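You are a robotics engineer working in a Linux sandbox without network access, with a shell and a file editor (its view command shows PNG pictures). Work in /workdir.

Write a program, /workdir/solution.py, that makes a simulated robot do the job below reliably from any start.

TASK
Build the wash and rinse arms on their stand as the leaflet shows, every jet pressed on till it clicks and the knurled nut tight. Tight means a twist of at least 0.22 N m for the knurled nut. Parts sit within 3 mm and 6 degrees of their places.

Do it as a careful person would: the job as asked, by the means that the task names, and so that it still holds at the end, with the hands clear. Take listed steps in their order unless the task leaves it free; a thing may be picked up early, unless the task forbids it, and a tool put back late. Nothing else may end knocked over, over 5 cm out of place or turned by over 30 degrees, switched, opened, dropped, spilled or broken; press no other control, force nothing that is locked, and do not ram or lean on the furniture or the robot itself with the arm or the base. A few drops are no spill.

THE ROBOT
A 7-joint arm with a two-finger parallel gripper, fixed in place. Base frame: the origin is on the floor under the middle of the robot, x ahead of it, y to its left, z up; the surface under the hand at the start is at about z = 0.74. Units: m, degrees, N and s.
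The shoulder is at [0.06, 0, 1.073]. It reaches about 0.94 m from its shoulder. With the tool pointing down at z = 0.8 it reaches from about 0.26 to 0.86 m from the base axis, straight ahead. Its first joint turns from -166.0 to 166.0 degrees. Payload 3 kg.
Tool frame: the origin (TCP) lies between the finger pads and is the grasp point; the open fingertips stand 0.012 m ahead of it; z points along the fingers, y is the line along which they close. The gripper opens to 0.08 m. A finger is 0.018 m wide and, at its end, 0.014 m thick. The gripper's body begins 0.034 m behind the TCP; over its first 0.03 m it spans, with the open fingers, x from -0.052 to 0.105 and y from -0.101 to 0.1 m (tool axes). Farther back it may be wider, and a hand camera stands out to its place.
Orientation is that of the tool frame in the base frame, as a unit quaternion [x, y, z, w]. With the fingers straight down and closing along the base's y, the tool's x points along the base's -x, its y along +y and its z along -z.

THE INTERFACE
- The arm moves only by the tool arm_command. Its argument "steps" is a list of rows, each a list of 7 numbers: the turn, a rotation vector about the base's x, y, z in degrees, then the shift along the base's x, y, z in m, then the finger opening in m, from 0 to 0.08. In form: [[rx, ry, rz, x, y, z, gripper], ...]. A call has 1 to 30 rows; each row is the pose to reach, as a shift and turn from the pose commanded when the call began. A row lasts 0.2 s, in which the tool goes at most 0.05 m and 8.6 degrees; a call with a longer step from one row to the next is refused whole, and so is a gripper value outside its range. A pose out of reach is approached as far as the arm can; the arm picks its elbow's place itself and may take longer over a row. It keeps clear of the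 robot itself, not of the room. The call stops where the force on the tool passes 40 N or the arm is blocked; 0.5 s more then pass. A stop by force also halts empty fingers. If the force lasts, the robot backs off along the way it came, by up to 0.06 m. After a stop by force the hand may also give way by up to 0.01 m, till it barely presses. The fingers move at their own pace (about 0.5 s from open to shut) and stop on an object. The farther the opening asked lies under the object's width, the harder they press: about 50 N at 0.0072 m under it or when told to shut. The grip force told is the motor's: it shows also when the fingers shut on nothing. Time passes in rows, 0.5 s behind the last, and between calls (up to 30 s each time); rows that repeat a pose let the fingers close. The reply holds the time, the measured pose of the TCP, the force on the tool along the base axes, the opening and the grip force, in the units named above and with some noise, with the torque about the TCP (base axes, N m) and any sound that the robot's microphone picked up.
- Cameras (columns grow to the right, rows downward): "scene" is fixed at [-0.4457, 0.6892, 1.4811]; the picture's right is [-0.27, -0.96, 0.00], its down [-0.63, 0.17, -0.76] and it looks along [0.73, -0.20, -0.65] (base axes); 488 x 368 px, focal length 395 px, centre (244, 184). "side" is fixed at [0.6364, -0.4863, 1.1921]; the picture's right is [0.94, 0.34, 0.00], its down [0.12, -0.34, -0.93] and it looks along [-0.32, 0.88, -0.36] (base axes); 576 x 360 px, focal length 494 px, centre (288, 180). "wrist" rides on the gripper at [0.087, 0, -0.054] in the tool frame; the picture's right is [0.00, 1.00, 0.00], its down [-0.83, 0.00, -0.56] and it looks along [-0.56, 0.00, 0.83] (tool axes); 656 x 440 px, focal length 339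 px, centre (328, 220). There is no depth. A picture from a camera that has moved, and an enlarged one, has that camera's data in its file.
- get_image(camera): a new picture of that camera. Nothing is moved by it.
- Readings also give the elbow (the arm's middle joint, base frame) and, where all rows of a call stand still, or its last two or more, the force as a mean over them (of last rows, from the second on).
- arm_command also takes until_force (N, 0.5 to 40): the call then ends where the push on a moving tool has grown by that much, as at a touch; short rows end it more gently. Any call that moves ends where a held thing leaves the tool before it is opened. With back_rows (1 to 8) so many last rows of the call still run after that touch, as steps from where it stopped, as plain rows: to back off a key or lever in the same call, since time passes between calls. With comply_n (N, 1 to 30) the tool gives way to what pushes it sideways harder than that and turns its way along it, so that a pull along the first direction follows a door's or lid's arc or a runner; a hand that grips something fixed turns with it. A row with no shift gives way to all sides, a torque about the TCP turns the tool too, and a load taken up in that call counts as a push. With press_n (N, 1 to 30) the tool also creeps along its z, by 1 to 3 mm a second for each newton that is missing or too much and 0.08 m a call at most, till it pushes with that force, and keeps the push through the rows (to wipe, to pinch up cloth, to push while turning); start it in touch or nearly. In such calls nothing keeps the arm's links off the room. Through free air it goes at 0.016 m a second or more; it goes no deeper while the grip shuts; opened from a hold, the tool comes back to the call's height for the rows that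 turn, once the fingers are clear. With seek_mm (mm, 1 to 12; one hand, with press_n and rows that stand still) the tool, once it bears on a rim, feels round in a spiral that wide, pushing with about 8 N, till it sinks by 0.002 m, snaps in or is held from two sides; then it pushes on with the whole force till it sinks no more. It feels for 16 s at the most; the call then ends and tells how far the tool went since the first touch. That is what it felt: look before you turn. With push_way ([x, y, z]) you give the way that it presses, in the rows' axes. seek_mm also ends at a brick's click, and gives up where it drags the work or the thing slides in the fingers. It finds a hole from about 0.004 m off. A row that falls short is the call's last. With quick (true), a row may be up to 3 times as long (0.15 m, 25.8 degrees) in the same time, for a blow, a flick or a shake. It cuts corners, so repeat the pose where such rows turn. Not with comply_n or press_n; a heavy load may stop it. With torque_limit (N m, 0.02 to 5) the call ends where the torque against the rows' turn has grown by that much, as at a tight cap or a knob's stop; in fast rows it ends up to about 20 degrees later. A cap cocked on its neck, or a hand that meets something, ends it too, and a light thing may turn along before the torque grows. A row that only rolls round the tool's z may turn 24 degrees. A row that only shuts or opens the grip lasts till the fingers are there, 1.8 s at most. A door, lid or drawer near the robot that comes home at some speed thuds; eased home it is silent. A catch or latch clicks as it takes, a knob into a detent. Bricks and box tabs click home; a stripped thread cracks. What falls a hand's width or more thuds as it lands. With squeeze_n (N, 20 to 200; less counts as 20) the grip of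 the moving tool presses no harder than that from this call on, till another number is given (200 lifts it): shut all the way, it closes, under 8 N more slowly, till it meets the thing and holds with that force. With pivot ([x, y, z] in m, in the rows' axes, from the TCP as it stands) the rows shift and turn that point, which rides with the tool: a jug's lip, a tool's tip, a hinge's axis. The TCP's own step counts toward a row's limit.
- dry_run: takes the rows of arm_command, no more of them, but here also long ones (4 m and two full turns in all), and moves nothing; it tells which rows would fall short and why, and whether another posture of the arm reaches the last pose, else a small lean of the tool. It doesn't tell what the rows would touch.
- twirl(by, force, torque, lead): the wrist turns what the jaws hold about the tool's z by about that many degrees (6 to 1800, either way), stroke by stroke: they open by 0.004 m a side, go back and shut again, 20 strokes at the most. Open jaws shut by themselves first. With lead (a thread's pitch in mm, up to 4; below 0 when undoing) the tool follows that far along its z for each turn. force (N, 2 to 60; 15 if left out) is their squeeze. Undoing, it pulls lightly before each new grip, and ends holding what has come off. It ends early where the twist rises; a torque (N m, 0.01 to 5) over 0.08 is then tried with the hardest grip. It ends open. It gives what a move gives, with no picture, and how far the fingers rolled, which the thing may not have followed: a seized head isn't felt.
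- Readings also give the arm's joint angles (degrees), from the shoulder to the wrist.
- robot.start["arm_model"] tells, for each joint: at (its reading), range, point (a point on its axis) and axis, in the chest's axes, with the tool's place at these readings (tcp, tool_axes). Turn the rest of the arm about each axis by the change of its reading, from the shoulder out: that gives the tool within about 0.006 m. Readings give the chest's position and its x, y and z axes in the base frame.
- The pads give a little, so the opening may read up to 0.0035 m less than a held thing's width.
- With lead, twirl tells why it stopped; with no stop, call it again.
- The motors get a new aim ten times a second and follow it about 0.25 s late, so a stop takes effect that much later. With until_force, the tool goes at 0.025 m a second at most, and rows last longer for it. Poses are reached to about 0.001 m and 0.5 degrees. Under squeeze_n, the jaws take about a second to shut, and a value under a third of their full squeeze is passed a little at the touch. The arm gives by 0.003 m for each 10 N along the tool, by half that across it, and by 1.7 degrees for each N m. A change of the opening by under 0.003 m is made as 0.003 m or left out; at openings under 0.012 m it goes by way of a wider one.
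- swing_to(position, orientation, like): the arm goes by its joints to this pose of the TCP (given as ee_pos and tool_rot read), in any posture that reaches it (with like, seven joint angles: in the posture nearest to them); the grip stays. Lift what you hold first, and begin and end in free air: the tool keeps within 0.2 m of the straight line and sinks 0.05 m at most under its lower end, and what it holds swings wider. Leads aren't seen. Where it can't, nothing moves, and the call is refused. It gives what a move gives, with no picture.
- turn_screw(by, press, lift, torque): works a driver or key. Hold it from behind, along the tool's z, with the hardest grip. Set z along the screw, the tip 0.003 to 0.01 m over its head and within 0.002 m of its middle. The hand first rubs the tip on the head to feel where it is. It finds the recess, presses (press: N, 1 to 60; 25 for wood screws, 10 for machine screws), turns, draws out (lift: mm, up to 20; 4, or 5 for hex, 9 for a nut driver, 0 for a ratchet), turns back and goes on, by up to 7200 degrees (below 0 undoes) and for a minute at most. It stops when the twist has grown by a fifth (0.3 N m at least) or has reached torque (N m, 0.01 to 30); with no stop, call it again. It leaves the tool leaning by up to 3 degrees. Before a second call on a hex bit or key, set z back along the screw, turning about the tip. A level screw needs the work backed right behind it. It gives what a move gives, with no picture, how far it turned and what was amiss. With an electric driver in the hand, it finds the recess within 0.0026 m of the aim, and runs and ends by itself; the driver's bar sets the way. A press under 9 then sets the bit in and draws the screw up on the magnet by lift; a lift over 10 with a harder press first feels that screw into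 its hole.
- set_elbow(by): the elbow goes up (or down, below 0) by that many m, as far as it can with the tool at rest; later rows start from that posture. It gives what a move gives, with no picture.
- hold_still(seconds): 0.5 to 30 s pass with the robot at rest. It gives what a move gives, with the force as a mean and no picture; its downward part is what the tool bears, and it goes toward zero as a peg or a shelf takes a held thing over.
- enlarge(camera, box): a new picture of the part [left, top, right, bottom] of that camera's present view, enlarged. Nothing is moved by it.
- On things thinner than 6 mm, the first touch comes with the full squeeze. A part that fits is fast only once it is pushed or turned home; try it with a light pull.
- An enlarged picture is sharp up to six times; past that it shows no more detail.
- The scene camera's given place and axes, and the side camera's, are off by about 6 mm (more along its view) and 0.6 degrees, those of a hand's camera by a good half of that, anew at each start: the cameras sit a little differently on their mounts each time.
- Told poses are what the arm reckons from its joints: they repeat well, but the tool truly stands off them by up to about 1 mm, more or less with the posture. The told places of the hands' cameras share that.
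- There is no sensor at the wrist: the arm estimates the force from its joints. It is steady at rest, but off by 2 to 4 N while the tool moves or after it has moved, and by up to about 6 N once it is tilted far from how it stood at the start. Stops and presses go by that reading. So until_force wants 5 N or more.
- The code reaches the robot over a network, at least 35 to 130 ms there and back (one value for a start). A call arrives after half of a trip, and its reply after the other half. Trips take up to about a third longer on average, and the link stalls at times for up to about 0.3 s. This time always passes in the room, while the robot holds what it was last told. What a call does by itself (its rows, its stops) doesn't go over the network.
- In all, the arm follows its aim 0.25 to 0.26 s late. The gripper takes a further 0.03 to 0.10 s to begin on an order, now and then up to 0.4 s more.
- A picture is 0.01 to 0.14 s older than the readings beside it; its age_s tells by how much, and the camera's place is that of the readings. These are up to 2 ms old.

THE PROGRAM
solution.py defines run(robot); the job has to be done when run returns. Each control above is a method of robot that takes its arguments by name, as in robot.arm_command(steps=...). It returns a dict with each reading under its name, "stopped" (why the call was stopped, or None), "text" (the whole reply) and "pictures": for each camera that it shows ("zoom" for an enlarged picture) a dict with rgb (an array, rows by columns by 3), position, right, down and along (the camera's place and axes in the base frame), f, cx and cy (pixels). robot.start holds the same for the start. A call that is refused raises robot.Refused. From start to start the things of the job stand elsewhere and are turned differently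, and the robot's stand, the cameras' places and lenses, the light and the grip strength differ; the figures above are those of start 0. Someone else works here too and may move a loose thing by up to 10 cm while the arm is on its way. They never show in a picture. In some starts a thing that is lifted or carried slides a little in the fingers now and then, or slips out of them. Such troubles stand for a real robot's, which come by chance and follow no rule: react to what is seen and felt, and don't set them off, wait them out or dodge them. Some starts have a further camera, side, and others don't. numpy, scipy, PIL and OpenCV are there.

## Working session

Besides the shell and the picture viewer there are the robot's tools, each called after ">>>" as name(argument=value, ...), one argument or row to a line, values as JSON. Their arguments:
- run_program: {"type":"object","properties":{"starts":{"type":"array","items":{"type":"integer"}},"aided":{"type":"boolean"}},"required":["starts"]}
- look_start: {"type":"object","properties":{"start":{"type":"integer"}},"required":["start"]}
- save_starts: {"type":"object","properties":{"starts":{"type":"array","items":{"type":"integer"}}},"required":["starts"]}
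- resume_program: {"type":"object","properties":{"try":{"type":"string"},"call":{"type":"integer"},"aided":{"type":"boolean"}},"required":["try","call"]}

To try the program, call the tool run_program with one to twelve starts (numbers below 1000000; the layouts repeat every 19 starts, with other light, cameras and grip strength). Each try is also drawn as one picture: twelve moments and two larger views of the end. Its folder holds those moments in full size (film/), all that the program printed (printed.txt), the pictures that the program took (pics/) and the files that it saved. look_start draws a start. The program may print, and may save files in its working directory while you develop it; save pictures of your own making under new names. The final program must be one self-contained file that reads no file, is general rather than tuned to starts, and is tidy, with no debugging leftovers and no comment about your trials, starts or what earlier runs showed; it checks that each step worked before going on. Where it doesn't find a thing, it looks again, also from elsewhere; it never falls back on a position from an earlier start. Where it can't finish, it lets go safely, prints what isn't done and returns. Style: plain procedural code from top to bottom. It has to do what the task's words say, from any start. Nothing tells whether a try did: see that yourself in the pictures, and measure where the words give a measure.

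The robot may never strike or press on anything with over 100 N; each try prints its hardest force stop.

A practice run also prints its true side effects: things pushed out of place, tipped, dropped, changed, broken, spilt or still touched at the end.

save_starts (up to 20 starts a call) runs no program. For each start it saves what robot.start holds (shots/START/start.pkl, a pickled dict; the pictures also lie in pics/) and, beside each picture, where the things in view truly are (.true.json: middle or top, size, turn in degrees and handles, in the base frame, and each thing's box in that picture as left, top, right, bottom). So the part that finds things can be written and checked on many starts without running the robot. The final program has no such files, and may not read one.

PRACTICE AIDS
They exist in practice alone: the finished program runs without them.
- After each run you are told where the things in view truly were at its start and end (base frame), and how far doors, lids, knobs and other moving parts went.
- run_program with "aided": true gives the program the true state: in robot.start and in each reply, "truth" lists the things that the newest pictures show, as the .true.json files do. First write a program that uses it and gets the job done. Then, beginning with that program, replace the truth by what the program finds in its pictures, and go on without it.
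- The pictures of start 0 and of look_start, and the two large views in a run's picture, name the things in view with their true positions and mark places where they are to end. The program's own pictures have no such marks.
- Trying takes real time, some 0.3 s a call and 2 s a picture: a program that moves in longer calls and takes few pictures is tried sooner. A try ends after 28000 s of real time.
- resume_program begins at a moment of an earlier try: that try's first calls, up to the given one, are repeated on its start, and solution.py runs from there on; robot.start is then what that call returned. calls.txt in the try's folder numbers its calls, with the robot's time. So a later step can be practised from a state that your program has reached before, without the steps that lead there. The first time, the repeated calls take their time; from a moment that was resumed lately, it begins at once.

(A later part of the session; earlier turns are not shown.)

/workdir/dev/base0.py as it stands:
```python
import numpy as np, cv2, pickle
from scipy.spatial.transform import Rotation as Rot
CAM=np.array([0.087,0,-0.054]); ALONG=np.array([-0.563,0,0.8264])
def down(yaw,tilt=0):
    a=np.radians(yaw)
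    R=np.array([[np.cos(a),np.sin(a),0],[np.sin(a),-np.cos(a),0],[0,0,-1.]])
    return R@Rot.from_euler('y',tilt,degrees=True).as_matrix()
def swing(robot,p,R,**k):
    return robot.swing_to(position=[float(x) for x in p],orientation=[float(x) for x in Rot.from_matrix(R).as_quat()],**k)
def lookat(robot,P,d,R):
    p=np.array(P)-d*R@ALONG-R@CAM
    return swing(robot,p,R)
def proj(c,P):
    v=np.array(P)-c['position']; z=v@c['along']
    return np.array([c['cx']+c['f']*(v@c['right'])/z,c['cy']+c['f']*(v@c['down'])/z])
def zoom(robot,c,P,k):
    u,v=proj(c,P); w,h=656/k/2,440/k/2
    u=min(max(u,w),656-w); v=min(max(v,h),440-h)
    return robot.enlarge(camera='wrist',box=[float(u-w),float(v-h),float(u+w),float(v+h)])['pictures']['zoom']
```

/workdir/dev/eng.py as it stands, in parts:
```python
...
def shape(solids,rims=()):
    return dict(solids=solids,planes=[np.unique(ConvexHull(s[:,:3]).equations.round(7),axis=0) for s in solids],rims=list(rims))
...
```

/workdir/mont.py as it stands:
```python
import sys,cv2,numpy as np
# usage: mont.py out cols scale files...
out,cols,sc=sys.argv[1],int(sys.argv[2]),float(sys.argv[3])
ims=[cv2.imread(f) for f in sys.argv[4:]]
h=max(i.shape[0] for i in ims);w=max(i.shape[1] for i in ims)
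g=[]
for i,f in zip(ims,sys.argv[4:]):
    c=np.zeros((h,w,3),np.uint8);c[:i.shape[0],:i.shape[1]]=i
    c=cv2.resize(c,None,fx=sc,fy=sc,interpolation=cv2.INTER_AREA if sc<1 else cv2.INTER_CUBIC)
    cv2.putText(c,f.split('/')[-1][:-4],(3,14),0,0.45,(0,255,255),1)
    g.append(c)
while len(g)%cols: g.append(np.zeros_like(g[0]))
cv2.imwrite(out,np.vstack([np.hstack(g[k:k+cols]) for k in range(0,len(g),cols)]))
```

View /workdir/tmp/m_wrist_0.png

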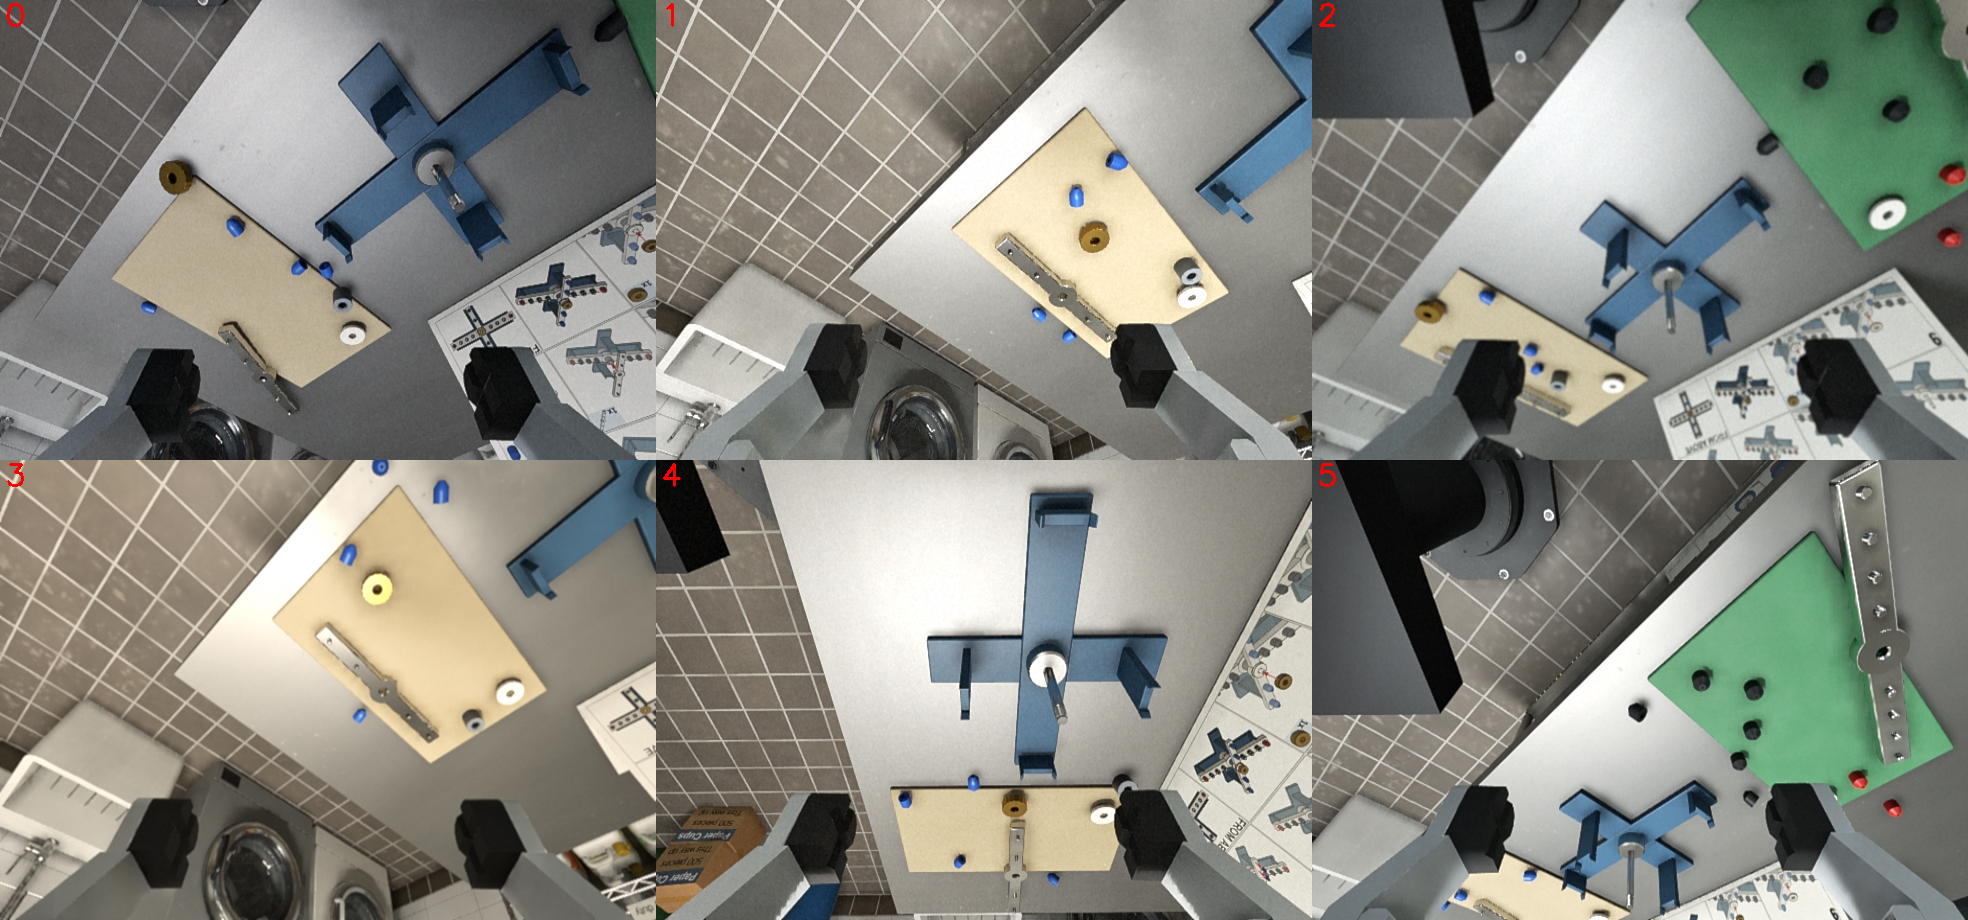

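```bash
cd /workdir && cat > dev/base1.py <<'EOF'
class H: pass
def pose(r): return np.array(r['ee_pos']),Rot.from_quat(r['tool_rot']).as_matrix()
def note(r,tag):
    H.r=r
    print(tag,'|',np.round(r['ee_pos'],4),'F',r['wrist_force'],'T',r['wrist_torque'],'w',r['width'],r['grip_force'],'stop',r['stopped'],{k:v for k,v in r.items() if k not in ('stopped','text','time_s','ee_pos','tool_rot','wrist_force','wrist_torque','width','grip_force','joint angles','elbow','chest position','chest axes','pictures','truth','arm_model')})
    return r
def go(robot,p=None,R=None,w=None,step=.045,hold=0,tag='go',**k):
    p0,R0=pose(H.r)
    if w is not None: H.w=w
    d=np.zeros(3) if p is None else np.array(p)-p0
    v=np.zeros(3) if R is None else Rot.from_matrix(R@R0.T).as_rotvec(degrees=True)
    n=int(max(1,np.ceil(np.linalg.norm(d)/step),np.ceil(np.linalg.norm(v)/8)))
    rows=[[*map(float,np.r_[v,d]*min(1,(i+1)/n)),H.w] for i in range(n+hold)]
    return note(robot.arm_command(steps=rows,**k),tag)
def sw(robot,p,R):
    az=np.degrees(np.arctan2(p[1],p[0]-.06)); yaw=np.degrees(np.arctan2(R[0,1],-R[1,1]))
    j7=(az+180-yaw+225)%360-225
    return note(swing(robot,p,R,like=[float(az),20,0,110,0,50,float(j7)]),'swing')
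def snap(robot,name,P,k=3,cams=('wrist','side')):
    for cam in cams:
        g=robot.get_image(camera=cam); c=g['pictures'][cam]; h,w=c['rgb'].shape[:2]
        kk=k if cam=='wrist' else 5
        u,v=proj(c,P); a,b=w/kk/2,h/kk/2
        u=min(max(u,a),w-a); v=min(max(v,b),h-b)
        z=robot.enlarge(camera=cam,box=[float(u-a),float(v-b),float(u+a),float(v+b)])
        cv2.imwrite(f'{name}_{cam}.png',cv2.resize(z['pictures']['zoom']['rgb'][...,::-1],(656,440)))
        if cam=='wrist':
            H.log.append((name,{k:v for k,v in H.r.items() if k!='pictures'},c,[z['pictures']['zoom']],z.get('truth')))
            pickle.dump(H.log,open('log.pkl','wb'))
            print('   truth',[(t['name'],t['centre'],t['yaw'],t['tilt']) for t in z.get('truth',[])])
def setup(robot):
    H.r=robot.start; H.w=.08; H.log=[]
    T=robot.start['truth']
    st=[t for t in T if 'stand' in t['name']][0]
    S=np.array(st['centre']); S[2]=.74; A=st['yaw']; a=np.radians(A)
    return T,S,A,np.array([np.cos(a),np.sin(a),0]),np.array([-np.sin(a),np.cos(a),0]),np.array([0,0,1.])
EOF
cat > dev/x6.py <<'EOF'
def run(robot):
    T,S,A,ex,ey,ez=setup(robot)
    print(robot.start['joint angles'])
    get=lambda n:sorted([t for t in T if n in t['name']],key=lambda t:(t['centre']-S)@ex)
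    # washer
    P=np.array(get('washer')[0]['centre']); P[2]=.7585
    R=down(A-90)
    sw(robot,P+.12*ez,R); print(H.r['joint angles'])
    go(robot,P+.04*ez,R,w=.05); snap(robot,'00_w',P)
    go(robot,P+.008*ez,R); go(robot,w=.03,hold=2); snap(robot,'01_w',P)
    go(robot,P+.15*ez,R); go(robot,S+.15*ez,R); go(robot,S+.12*ez,R); go(robot,S+.12*ez,R); snap(robot,'02_w',S+.11*ez)
    r=go(robot,S+.100*ez,R,until_force=6); print(r['text']); snap(robot,'03_w',S+.1*ez)
    if r['stopped']:
        r=go(robot,press_n=8,seek_mm=4,hold=3); print(r['text']); snap(robot,'04_w',S+.1*ez)
    p=pose(H.r)[0]; p[2]=.74+.074
    r=go(robot,p,until_force=8); go(robot,w=.05,hold=1); snap(robot,'05_w',S+.05*ez); print(H.r['text'])
    go(robot,S+.16*ez,R)
    # long arm
    t=get('long')[0]; P=np.array(t['centre']); a=np.radians(t['yaw']); e=np.array([np.cos(a),np.sin(a),0]); 
    if e@ey>0: e=-e
    R=down(np.degrees(np.arctan2(e[1],e[0])))
    G=P-.04*e; G[2]=.748+.015
    sw(robot,G+.14*ez,R); go(robot,G+.04*ez,R,w=.055); snap(robot,'06_l',P,1.5)
    go(robot,G,R); r=note(robot.hold_still(seconds=1),'still'); go(robot,w=.02,hold=2)
    go(robot,G+.14*ez,R); r=note(robot.hold_still(seconds=1),'still'); snap(robot,'07_l',P+.14*ez,1.5)
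    R=down(A)
    go(robot,S-.04*ex+.16*ez,R); go(robot,S-.04*ex+.128*ez,R); go(robot,S-.04*ex+.128*ez,R); snap(robot,'08_l',S+.11*ez,1.5)
    r=go(robot,S-.04*ex+.105*ez,R,until_force=6); print(r['text']); snap(robot,'09_l',S+.1*ez,1.5)
    if r['stopped']:
        r=go(robot,press_n=8,seek_mm=4,hold=3); print(r['text']); snap(robot,'10_l',S+.1*ez,1.5)
    p=pose(H.r)[0]; p[2]=.74+.047
    r=go(robot,p,until_force=10); print(r['text']); snap(robot,'11_l',S+.05*ez,1.5)
    go(robot,w=.05,hold=1); print(H.r['text']); go(robot,p+.1*ez); snap(robot,'12_l',S+.05*ez,1.2)
    # jets
    for i,(t,x) in enumerate(zip(get('black')[:2]+get('red')[1:],(-.047,-.113,-.148))):
        P=np.array(t['centre']); R=down(A+180)
        G=P.copy(); G[2]=t['foot_top_z'][0]+.014
        sw(robot,G+.12*ez,R); go(robot,G+.03*ez,R,w=.034); go(robot,G,R); go(robot,w=.008,hold=2)
        N=S+x*ex
        go(robot,G+.12*ez,R); go(robot,N+.13*ez,R); go(robot,N+.078*ez,R); go(robot,N+.078*ez,R); snap(robot,f'2{i}a_j',N+.06*ez,4)
        r=go(robot,N+.06*ez,R,until_force=6); print(r['text']); snap(robot,f'2{i}b_j',N+.06*ez,4)
        r=go(robot,press_n=25,seek_mm=3,hold=3); print(r['text']); snap(robot,f'2{i}c_j',N+.06*ez,4)
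        go(robot,w=.034,hold=1); go(robot,N+.09*ez,R); snap(robot,f'2{i}d_j',N+.06*ez,4); go(robot,N+.14*ez,R)
EOF
cat dev/base0.py dev/base1.py dev/x6.py > solution.py
```

```text
(no output)
```

>>> run_program(
  starts=[13],
  aided=true,
)

```text
start 13: the program ran to its end; ended at 122 s after 162 calls; force stops 1, the hardest at 40 N; side effects: none; picture: runs/008_start13/film.png
truly, at the start (base frame, m): spray arm stand middle [0.354, 0.406, 0.792], turned -40.0 degrees; thrust washer middle [0.297, 0.693, 0.758], turned -45.0 degrees; long wash arm middle [0.122, 0.691, 0.76], turned 45.0 degrees; spacer bush middle [0.577, 0.463, 0.751], turned 141.0 degrees; short rinse arm middle [0.576, 0.115, 0.758], turned 16.0 degrees; thrust washer middle [0.622, 0.368, 0.758], turned -45.0 degrees; black wash jet middle [0.108, 0.556, 0.757], turned 28.0 degrees; black wash jet middle [0.191, 0.539, 0.757], turned 172.0 degrees; black wash jet middle [0.185, 0.66, 0.757], turned -142.0 degrees; black wash jet middle [0.105, 0.602, 0.757], turned -37.0 degrees; black wash jet middle [0.264, 0.614, 0.757], turned 142.0 degrees; black wash jet middle [0.104, 0.49, 0.757], turned -104.0 degrees; red drive jet middle [0.079, 0.794, 0.749], turned -40.0 degrees; red drive jet middle [0.237, 0.726, 0.757], turned 70.0 degrees; blue rinse jet middle [0.488, 0.227, 0.756], turned 145.0 degrees; blue rinse jet middle [0.528, 0.314, 0.756], turned 78.0 degrees
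truly, at the end (base frame, m): spray arm stand middle [0.354, 0.406, 0.792], turned -40.0 degrees; thrust washer middle [0.353, 0.406, 0.772], turned -56.0 degrees; long wash arm middle [0.354, 0.406, 0.787], turned 140.0 degrees; spacer bush middle [0.577, 0.463, 0.751], turned 141.0 degrees; short rinse arm middle [0.576, 0.115, 0.758], turned 16.0 degrees; thrust washer middle [0.622, 0.368, 0.758], turned -45.0 degrees; black wash jet middle [0.108, 0.557, 0.757], turned 28.0 degrees; black wash jet middle [0.191, 0.539, 0.757], turned 172.0 degrees; black wash jet middle [0.266, 0.478, 0.8], turned -145.0 degrees; black wash jet middle [0.317, 0.436, 0.802], turned -35.0 degrees; black wash jet middle [0.265, 0.614, 0.757], turned 142.0 degrees; black wash jet middle [0.104, 0.49, 0.757], turned -104.0 degrees; red drive jet middle [0.079, 0.794, 0.749], turned -40.0 degrees; red drive jet middle [0.239, 0.501, 0.802], turned 70.0 degrees; blue rinse jet middle [0.488, 0.227, 0.756], turned 145.0 degrees; blue rinse jet middle [0.528, 0.314, 0.756], turned 78.0 degrees
.0, 0.0001], [0.0, -0.0001, 1.0]]
stops so far: 1, the hardest at 40 N
stopped in row 4: it sank and bears again, or is held from two sides; the commanded pose is now the measured one
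   truth [('spray arm stand', [0.354, 0.406, 0.792], -40.0, 0), ('thrust washer', [0.353, 0.406, 0.772], -56.0, 0), ('long wash arm', [0.354, 0.406, 0.787], 140.0, 0), ('spacer bush', [0.577, 0.463, 0.751], 141.0, 0), ('short rinse arm', [0.576, 0.115, 0.758], 16.0, 0), ('thrust washer', [0.622, 0.368, 0.758], -45.0, 0), ('black wash jet', [0.108, 0.557, 0.757], 28.0, 0), ('black wash jet', [0.191, 0.539, 0.757], 172.0, 0), ('black wash jet', [0.266, 0.478, 0.8], -145.0, 0), ('black wash jet', [0.317, 0.436, 0.802], -35.0, 0), ('black wash jet', [0.265, 0.614, 0.757], 142.0, 0), ('black wash jet', [0.104, 0.49, 0.757], -104.0, 0), ('red drive jet', [0.079, 0.794, 0.749], -40.0, 0), ('red drive jet', [0.239, 0.5, 0.801], 70.0, 1), ('blue rinse jet', [0.488, 0.227, 0.756], 145.0, 90), ('blue rinse jet', [0.528, 0.314, 0.756], 78.0, 90)]
go | [0.2397 0.5003 0.8042] F [0.6, 0.0, 1.2] T [-0.05, 0.12, 0.1] w 0.0337 0.1 stop None {'mean force': [0.51, -0.04, 1.51], "joints allow a turn about the tool's z of": [40.0, -360.0], 'stops so far': '1, the hardest at 40 N'}
go | [0.2403 0.5017 0.8308] F [-1.0, 0.4, -0.5] T [0.11, -0.18, 0.11] w 0.0337 0.1 stop None {"joints allow a turn about the tool's z of": [40.0, -360.0], 'stops so far': '1, the hardest at 40 N'}
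   truth [('spray arm stand', [0.354, 0.406, 0.792], -40.0, 0), ('thrust washer', [0.353, 0.406, 0.772], -56.0, 0), ('long wash arm', [0.354, 0.406, 0.787], 140.0, 0), ('spacer bush', [0.577, 0.463, 0.751], 141.0, 0), ('short rinse arm', [0.576, 0.115, 0.758], 16.0, 0), ('thrust washer', [0.622, 0.368, 0.758], -45.0, 0), ('black wash jet', [0.108, 0.557, 0.757], 28.0, 0), ('black wash jet', [0.191, 0.539, 0.757], 172.0, 0), ('black wash jet', [0.266, 0.478, 0.8], -145.0, 0), ('black wash jet', [0.317, 0.436, 0.802], -35.0, 0), ('black wash jet', [0.265, 0.614, 0.757], 142.0, 0), ('black wash jet', [0.104, 0.49, 0.757], -104.0, 0), ('red drive jet', [0.079, 0.794, 0.749], -40.0, 0), ('red drive jet', [0.239, 0.501, 0.802], 70.0, 0), ('blue rinse jet', [0.488, 0.227, 0.756], 145.0, 90), ('blue rinse jet', [0.528, 0.314, 0.756], 78.0, 90)]
go | [0.241  0.5008 0.8797] F [-0.2, 0.2, 1.1] T [0.1, -0.1, 0.08] w 0.0337 0.0 stop None {"joints allow a turn about the tool's z of": [40.0, -320.0], 'stops so far': '1, the hardest at 40 N'}
```

```bash
cd /workdir && grep -v -e '^   truth' -e '^chest' -e '^elbow' -e '^tool_rot' -e '^joint' -e '^wrist_' -e '^ee_pos' -e '^width' -e '^grip' -e '^time' runs/008_start13/printed.txt | sed -e "s/\"joints allow[^]]*\],\?//" -e "s/'stops so far[^}]*//" | cut -c1-220; ls runs/008_start13
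```

```text
[52.6, -10.4, 39.5, 129.3, 7.8, 58.9, 87.5]
swing | [0.2974 0.6932 0.8785] F [0.5, 1.1, 0.4] T [-0.11, 0.18, 0.08] w 0.0801 0.1 stop None {}
[71.5, 45.2, -0.6, 79.6, 0.8, 55.2, 20.6]
go | [0.2966 0.693  0.7986] F [-1.0, 0.3, 0.6] T [0.13, -0.19, 0.07] w 0.0499 0.0 stop None {}
go | [0.2972 0.6927 0.7663] F [-0.3, -0.5, -0.1] T [0.22, -0.08, 0.18] w 0.0499 0.0 stop None {}
go | [0.2971 0.6927 0.7663] F [-0.4, -0.5, 0.0] T [0.23, -0.1, 0.16] w 0.0352 23.2 stop None {'mean force': [-0.35, -0.54, 0.04], }
go | [0.2965 0.6931 0.9084] F [-0.1, -1.0, 0.0] T [0.25, -0.01, 0.14] w 0.0352 23.1 stop None {}
go | [0.3547 0.4059 0.8901] F [-0.6, 0.5, 1.1] T [0.05, -0.04, 0.17] w 0.0352 23.8 stop None {}
go | [0.3537 0.4057 0.8603] F [-1.1, 0.7, -0.9] T [0.11, -0.16, 0.1] w 0.0352 23.4 stop None {}
go | [0.354  0.4065 0.8601] F [-1.6, 0.2, -1.0] T [-0.05, -0.12, 0.04] w 0.0352 22.9 stop None {}
go | [0.3541 0.4065 0.8525] F [-0.8, -1.0, -0.8] T [0.23, -0.04, -0.06] w 0.035 23.0 stop stopped in row 1: the force on the tool changed by as much as was asked; the commanded pose now lies on the row's line, as far alo
stopped in row 1: the force on the tool changed by as much as was asked; the commanded pose now lies on the row's line, as far along as the tool got
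go | [0.3531 0.405  0.8099] F [0.2, -0.1, 0.9] T [0.01, -0.04, 0.15] w 0.0339 18.5 stop stopped in row 4: the force on the tool passed its limit at 40 N (the readings are from after the stop); the commanded pose is now t
mean force: [-1.43, -0.74, 5.06]
the tool went since the first touch: [-0.0015, -0.0014, -0.041]
stops so far: 1, the hardest at 40 N
stopped in row 4: the force on the tool passed its limit at 40 N (the readings are from after the stop); the commanded pose is now the measured one
go | [0.3533 0.405  0.8138] F [-0.1, 0.5, 0.1] T [0.08, -0.06, 0.05] w 0.0339 18.4 stop None { }
go | [0.3533 0.405  0.8139] F [0.1, 0.8, 0.0] T [0.08, -0.03, 0.0] w 0.0499 0.2 stop None {'mean force': [-0.13, 0.72, 0.09],  }
mean force: [-0.13, 0.72, 0.09]
stops so far: 1, the hardest at 40 N
go | [0.3541 0.4061 0.8999] F [-0.3, -0.6, 1.3] T [0.13, -0.06, 0.04] w 0.0499 0.1 stop None { }
swing | [0.1502 0.7196 0.9034] F [-1.6, 0.5, -0.2] T [-0.08, -0.14, 0.1] w 0.0499 0.1 stop None {}
go | [0.1502 0.7193 0.8031] F [-1.7, 0.1, 1.8] T [0.01, -0.09, 0.04] w 0.055 0.0 stop None { }
go | [0.1507 0.7192 0.7623] F [-0.9, -0.5, 0.6] T [0.21, -0.04, 0.05] w 0.055 0.0 stop None { }
still | [0.1507 0.7192 0.7626] F [-0.8, -0.4, 1.0] T [0.18, -0.02, 0.06] w 0.055 0.0 stop None {'mean force': [-0.83, -0.5, 0.85], }
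go | [0.1507 0.7191 0.7625] F [-0.9, -0.3, 1.1] T [0.14, -0.01, 0.03] w 0.0319 38.9 stop None {'mean force': [-0.82, -0.37, 0.9],  }
go | [0.1506 0.7187 0.9024] F [0.3, -1.3, -3.0] T [0.14, 0.02, -0.11] w 0.0319 38.9 stop None { }
still | [0.1506 0.7195 0.9028] F [0.3, -1.1, -2.8] T [0.2, 0.07, -0.09] w 0.0319 38.7 stop None {'mean force': [0.35, -0.79, -2.99], }
go | [0.3227 0.4309 0.8998] F [-1.0, -1.2, -1.5] T [0.2, 0.06, 0.15] w 0.0319 38.9 stop None { }
go | [0.3233 0.4324 0.8678] F [-0.6, -1.1, -2.5] T [0.2, 0.05, 0.11] w 0.0319 39.3 stop None { }
go | [0.3231 0.4314 0.8688] F [-0.2, -1.2, -1.7] T [0.21, -0.09, 0.1] w 0.0319 38.7 stop None { }
go | [0.3239 0.4316 0.8446] F [0.7, -0.2, -1.5] T [0.16, 0.15, 0.15] w 0.0319 39.2 stop None { }
stops so far: 1, the hardest at 40 N
go | [0.3241 0.4316 0.7893] F [-1.4, -2.2, 5.2] T [0.13, 0.17, 0.26] w 0.0319 39.1 stop None { }
stops so far: 1, the hardest at 40 N
go | [0.324  0.4316 0.7895] F [-0.9, 0.1, 1.5] T [0.05, -0.13, 0.13] w 0.0497 0.1 stop None {'mean force': [-0.75, 0.03, 1.11],  }
mean force: [-0.75, 0.03, 1.11]
stops so far: 1, the hardest at 40 N
go | [0.3234 0.431  0.885 ] F [0.3, 0.9, 1.4] T [-0.02, -0.1, 0.05] w 0.0497 0.0 stop None { }
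swing | [0.1046 0.6018 0.8822] F [-0.5, -0.3, 1.6] T [0.18, 0.13, 0.04] w 0.0497 0.0 stop None {}
go | [0.1058 0.602  0.7916] F [-1.2, -0.7, 1.4] T [0.11, -0.07, 0.1] w 0.0339 0.1 stop None { }
go | [0.104  0.6024 0.7614] F [-0.3, -0.5, 1.4] T [0.18, 0.12, 0.18] w 0.0339 0.2 stop None { }
go | [0.1044 0.6024 0.7624] F [-0.5, -0.4, 1.4] T [0.14, 0.08, 0.11] w 0.0172 36.7 stop None {'mean force': [-0.56, -0.4, 1.32],  }
go | [0.1054 0.6014 0.8819] F [0.2, -0.1, 1.1] T [0.1, -0.01, 0.09] w 0.0172 36.8 stop None { }
go | [0.318  0.4362 0.87  ] F [-0.4, -0.9, -1.0] T [0.09, 0.03, 0.16] w 0.0172 36.7 stop None { }
go | [0.3181 0.4367 0.8182] F [-0.6, -0.4, -0.2] T [0.22, -0.02, 0.23] w 0.0172 36.3 stop None { }
go | [0.3181 0.4364 0.8175] F [-1.0, -0.1, -0.5] T [0.07, 0.0, 0.27] w 0.0172 36.6 stop None { }
go | [0.318  0.4358 0.8062] F [-0.3, -0.6, 1.5] T [0.23, -0.06, 0.21] w 0.0172 36.7 stop stopped in row 1: the force on the tool changed by as much as was asked; the commanded pose now lies on the row's line, as far alon
stops so far: 1, the hardest at 40 N
stopped in row 1: the force on the tool changed by as much as was asked; the commanded pose now lies on the row's line, as far along as the tool got
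go | [0.3192 0.4354 0.8065] F [-1.1, 0.4, 0.6] T [0.03, -0.02, 0.09] w 0.0172 37.3 stop stopped in row 4: it sank and bears again, or is held from two sides; the commanded pose is now the measured one {'mean force': [-1.
mean force: [-1.14, 0.7, 9.28]
the tool went since the first touch: [0.0011, -0.0006, 0.0003]
stops so far: 1, the hardest at 40 N
stopped in row 4: it sank and bears again, or is held from two sides; the commanded pose is now the measured one
go | [0.3189 0.4357 0.8051] F [-1.6, 0.6, 0.1] T [0.05, -0.17, 0.05] w 0.0341 0.1 stop None {'mean force': [-1.6, 0.77, 0.78],  }
go | [0.3184 0.4363 0.8309] F [-1.5, 1.3, 1.2] T [-0.01, -0.03, 0.1] w 0.0341 0.2 stop None { }
go | [0.3179 0.4359 0.879 ] F [1.3, 0.4, 0.6] T [0.04, 0.09, 0.01] w 0.0341 0.0 stop None { }
swing | [0.1858 0.66   0.8822] F [-0.3, 0.4, 0.6] T [0.07, -0.07, 0.07] w 0.0341 0.1 stop None {}
go | [0.1843 0.6601 0.7917] F [0.4, 0.0, 0.1] T [0.03, 0.09, 0.12] w 0.0341 0.1 stop None { }
go | [0.1858 0.6601 0.7627] F [0.7, -0.2, 0.7] T [0.08, 0.06, 0.07] w 0.0341 0.1 stop None { }
go | [0.1843 0.6599 0.7621] F [0.2, 0.0, 0.7] T [0.13, 0.02, 0.07] w 0.0167 33.4 stop None {'mean force': [0.23, 0.01, 0.75],  }
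go | [0.1852 0.6596 0.8827] F [-0.8, 0.4, -0.3] T [0.11, -0.01, 0.1] w 0.0167 33.2 stop None { }
go | [0.2676 0.479  0.8695] F [-1.0, 0.4, 0.5] T [-0.01, -0.07, 0.1] w 0.0167 33.5 stop None { }
go | [0.2676 0.4787 0.8183] F [-0.6, -1.1, 1.0] T [0.22, -0.1, 0.2] w 0.0167 33.4 stop None { }
go | [0.2674 0.4787 0.8178] F [-1.0, -1.3, 1.0] T [0.22, -0.16, 0.21] w 0.0167 33.3 stop None { }
go | [0.2677 0.4787 0.8049] F [0.2, -0.7, 0.0] T [0.26, 0.03, 0.09] w 0.0167 33.5 stop stopped in row 1: the force on the tool changed by as much as was asked; the commanded pose now lies on the row's line, as far along 
heard: snap
stops so far: 1, the hardest at 40 N
stopped in row 1: the force on the tool changed by as much as was asked; the commanded pose now lies on the row's line, as far along as the tool got
go | [0.2677 0.4781 0.8049] F [-0.1, 0.4, 1.3] T [-0.04, 0.01, 0.14] w 0.0167 33.3 stop stopped in row 4: it sank and bears again, or is held from two sides; the commanded pose is now the measured one {'mean force': [-1.
mean force: [-1.14, -0.19, 9.47]
the tool went since the first touch: [0.0002, -0.0009, -0.0001]
stops so far: 1, the hardest at 40 N
stopped in row 4: it sank and bears again, or is held from two sides; the commanded pose is now the measured one
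go | [0.2677 0.4781 0.8048] F [-0.2, 0.4, 1.1] T [-0.03, -0.02, 0.12] w 0.0337 0.0 stop None {'mean force': [-0.02, 0.46, 1.19],  }
go | [0.2682 0.4786 0.8292] F [-0.9, 0.3, 0.7] T [0.09, -0.08, 0.14] w 0.0337 0.1 stop None { }
go | [0.2672 0.4789 0.8801] F [-0.3, 0.6, 0.0] T [-0.01, -0.01, 0.08] w 0.0337 0.1 stop None { }
swing | [0.2371 0.7262 0.8822] F [-0.3, -0.4, 0.2] T [0.06, -0.13, 0.1] w 0.0337 0.0 stop None {}
go | [0.237  0.7262 0.7927] F [-0.3, 0.8, 1.2] T [-0.05, -0.1, 0.05] w 0.0337 0.0 stop None { }
go | [0.2367 0.7257 0.7617] F [-0.5, 0.4, 0.6] T [-0.04, -0.15, 0.17] w 0.0337 0.1 stop None { }
go | [0.2367 0.7257 0.7617] F [-0.7, 0.1, 0.6] T [-0.01, -0.17, 0.18] w 0.0165 36.4 stop None {'mean force': [-0.58, 0.19, 0.72],  }
go | [0.2369 0.7257 0.8819] F [-0.1, -1.3, 0.7] T [0.23, -0.04, -0.01] w 0.0165 36.8 stop None { }
go | [0.2404 0.5011 0.8696] F [0.3, 0.4, 1.0] T [0.04, 0.06, 0.05] w 0.0165 36.1 stop None { }
go | [0.2413 0.5018 0.8187] F [-0.3, 0.5, 0.5] T [0.01, -0.08, -0.02] w 0.0165 36.2 stop None { }
go | [0.2399 0.5007 0.8174] F [0.1, 0.0, 0.7] T [0.07, 0.03, 0.08] w 0.0165 36.5 stop None { }
go | [0.2411 0.5004 0.8052] F [-0.6, -0.7, 2.8] T [0.08, -0.06, 0.07] w 0.0165 36.4 stop stopped in row 1: the force on the tool changed by as much as was asked; the commanded pose now lies on the row's line, as far alon
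stops so far: 1, the hardest at 40 N
stopped in row 1: the force on the tool changed by as much as was asked; the commanded pose now lies on the row's line, as far along as the tool got
go | [0.2396 0.5003 0.8052] F [0.6, -1.0, 5.5] T [-0.05, 0.14, 0.14] w 0.0165 36.6 stop stopped in row 4: it sank and bears again, or is held from two sides; the commanded pose is now the measured one {'mean force': [-0.
mean force: [-0.14, 0.04, 9.5]
the tool went since the first touch: [-0.0016, -0.0005, 0.0001]
stops so far: 1, the hardest at 40 N
stopped in row 4: it sank and bears again, or is held from two sides; the commanded pose is now the measured one
go | [0.2397 0.5003 0.8042] F [0.6, 0.0, 1.2] T [-0.05, 0.12, 0.1] w 0.0337 0.1 stop None {'mean force': [0.51, -0.04, 1.51],  }
go | [0.2403 0.5017 0.8308] F [-1.0, 0.4, -0.5] T [0.11, -0.18, 0.11] w 0.0337 0.1 stop None { }
go | [0.241  0.5008 0.8797] F [-0.2, 0.2, 1.1] T [0.1, -0.1, 0.08] w 0.0337 0.0 stop None { }
00_w_side.png
00_w_wrist.png
01_w_side.png
01_w_wrist.png
02_w_side.png
02_w_wrist.png
03_w_side.png
03_w_wrist.png
04_w_side.png
04_w_wrist.png
05_w_side.png
05_w_wrist.png
06_l_side.png
06_l_wrist.png
07_l_side.png
07_l_wrist.png
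08_l_side.png
08_l_wrist.png
09_l_side.png
09_l_wrist.png
11_l_side.png
11_l_wrist.png
12_l_side.png
12_l_wrist.png
20a_j_side.png
20a_j_wrist.png
20b_j_side.png
20b_j_wrist.png
20c_j_side.png
20c_j_wrist.png
20d_j_side.png
20d_j_wrist.png
21a_j_side.png
21a_j_wrist.png
21b_j_side.png
21b_j_wrist.png
21c_j_side.png
21c_j_wrist.png
21d_j_side.png
21d_j_wrist.png
22a_j_side.png
22a_j_wrist.png
22b_j_side.png
22b_j_wrist.png
22c_j_side.png
22c_j_wrist.png
22d_j_side.png
22d_j_wrist.png
calls.txt
film
film.png
log.pkl
pics
printed.txt
solution.py
```

```bash
cd /workdir/runs/008_start13 && python3 ../../mont.py ../../tmp/a.png 4 0.75 0[1-5]_w_*.png 0[6-9]_l_*.png 11_l_*.png && python3 ../../mont.py ../../tmp/b.png 4 0.75 12_l*.png 20[abd]_j_*.png 21[ad]_j_*.png 22[abd]_j*.png; grep -n heard printed.txt; sed -n 1,60p calls.txt | cut -c1-150
```

```text
181:go | [0.2677 0.4787 0.8049] F [0.2, -0.7, 0.0] T [0.26, 0.03, 0.09] w 0.0167 33.5 stop stopped in row 1: the force on the tool changed by as much as was asked; the commanded pose now lies on the row's line, as far along as the tool got {"joints allow a turn about the tool's z of": [50.0, -360.0], 'heard': 'snap', 'stops so far': '1, the hardest at 40 N', 'stopped in row 1': "the force on the tool changed by as much as was asked; the commanded pose now lies on the row's line, as far along as the tool got"}
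194:heard: snap
1 2.3 s swing_to
2 3.4 s arm_command
3 3.5 s get_image
4 3.5 s enlarge
5 3.6 s get_image
6 3.6 s enlarge
7 4.6 s arm_command
8 6.3 s arm_command
9 6.4 s get_image
10 6.4 s enlarge
11 6.5 s get_image
12 6.5 s enlarge
13 7.9 s arm_command
14 10.0 s arm_command
15 10.9 s arm_command
16 11.7 s arm_command
17 11.7 s get_image
18 11.8 s enlarge
19 11.9 s get_image
20 11.9 s enlarge
21 13.2 s arm_command
22 13.2 s get_image
23 13.3 s enlarge
24 13.4 s get_image
25 13.4 s enlarge
26 21.4 s arm_command
27 21.4 s get_image
28 21.5 s enlarge
29 21.6 s get_image
30 21.6 s enlarge
31 22.4 s arm_command
32 23.6 s arm_command
33 23.6 s get_image
34 23.6 s enlarge
35 23.8 s get_image
36 23.8 s enlarge
37 24.8 s arm_command
38 27.1 s swing_to
39 28.2 s arm_command
40 28.2 s get_image
41 28.3 s enlarge
42 28.4 s get_image
43 28.4 s enlarge
44 29.4 s arm_command
45 30.9 s hold_still
46 32.2 s arm_command
47 33.7 s arm_command
48 35.3 s hold_still
49 35.3 s get_image
50 35.4 s enlarge
51 35.5 s get_image
52 35.5 s enlarge
53 38.6 s arm_command
54 39.4 s arm_command
55 40.2 s arm_command
56 40.2 s get_image
57 40.3 s enlarge
58 40.4 s get_image
59 40.4 s enlarge
60 42.0 s arm_command
```

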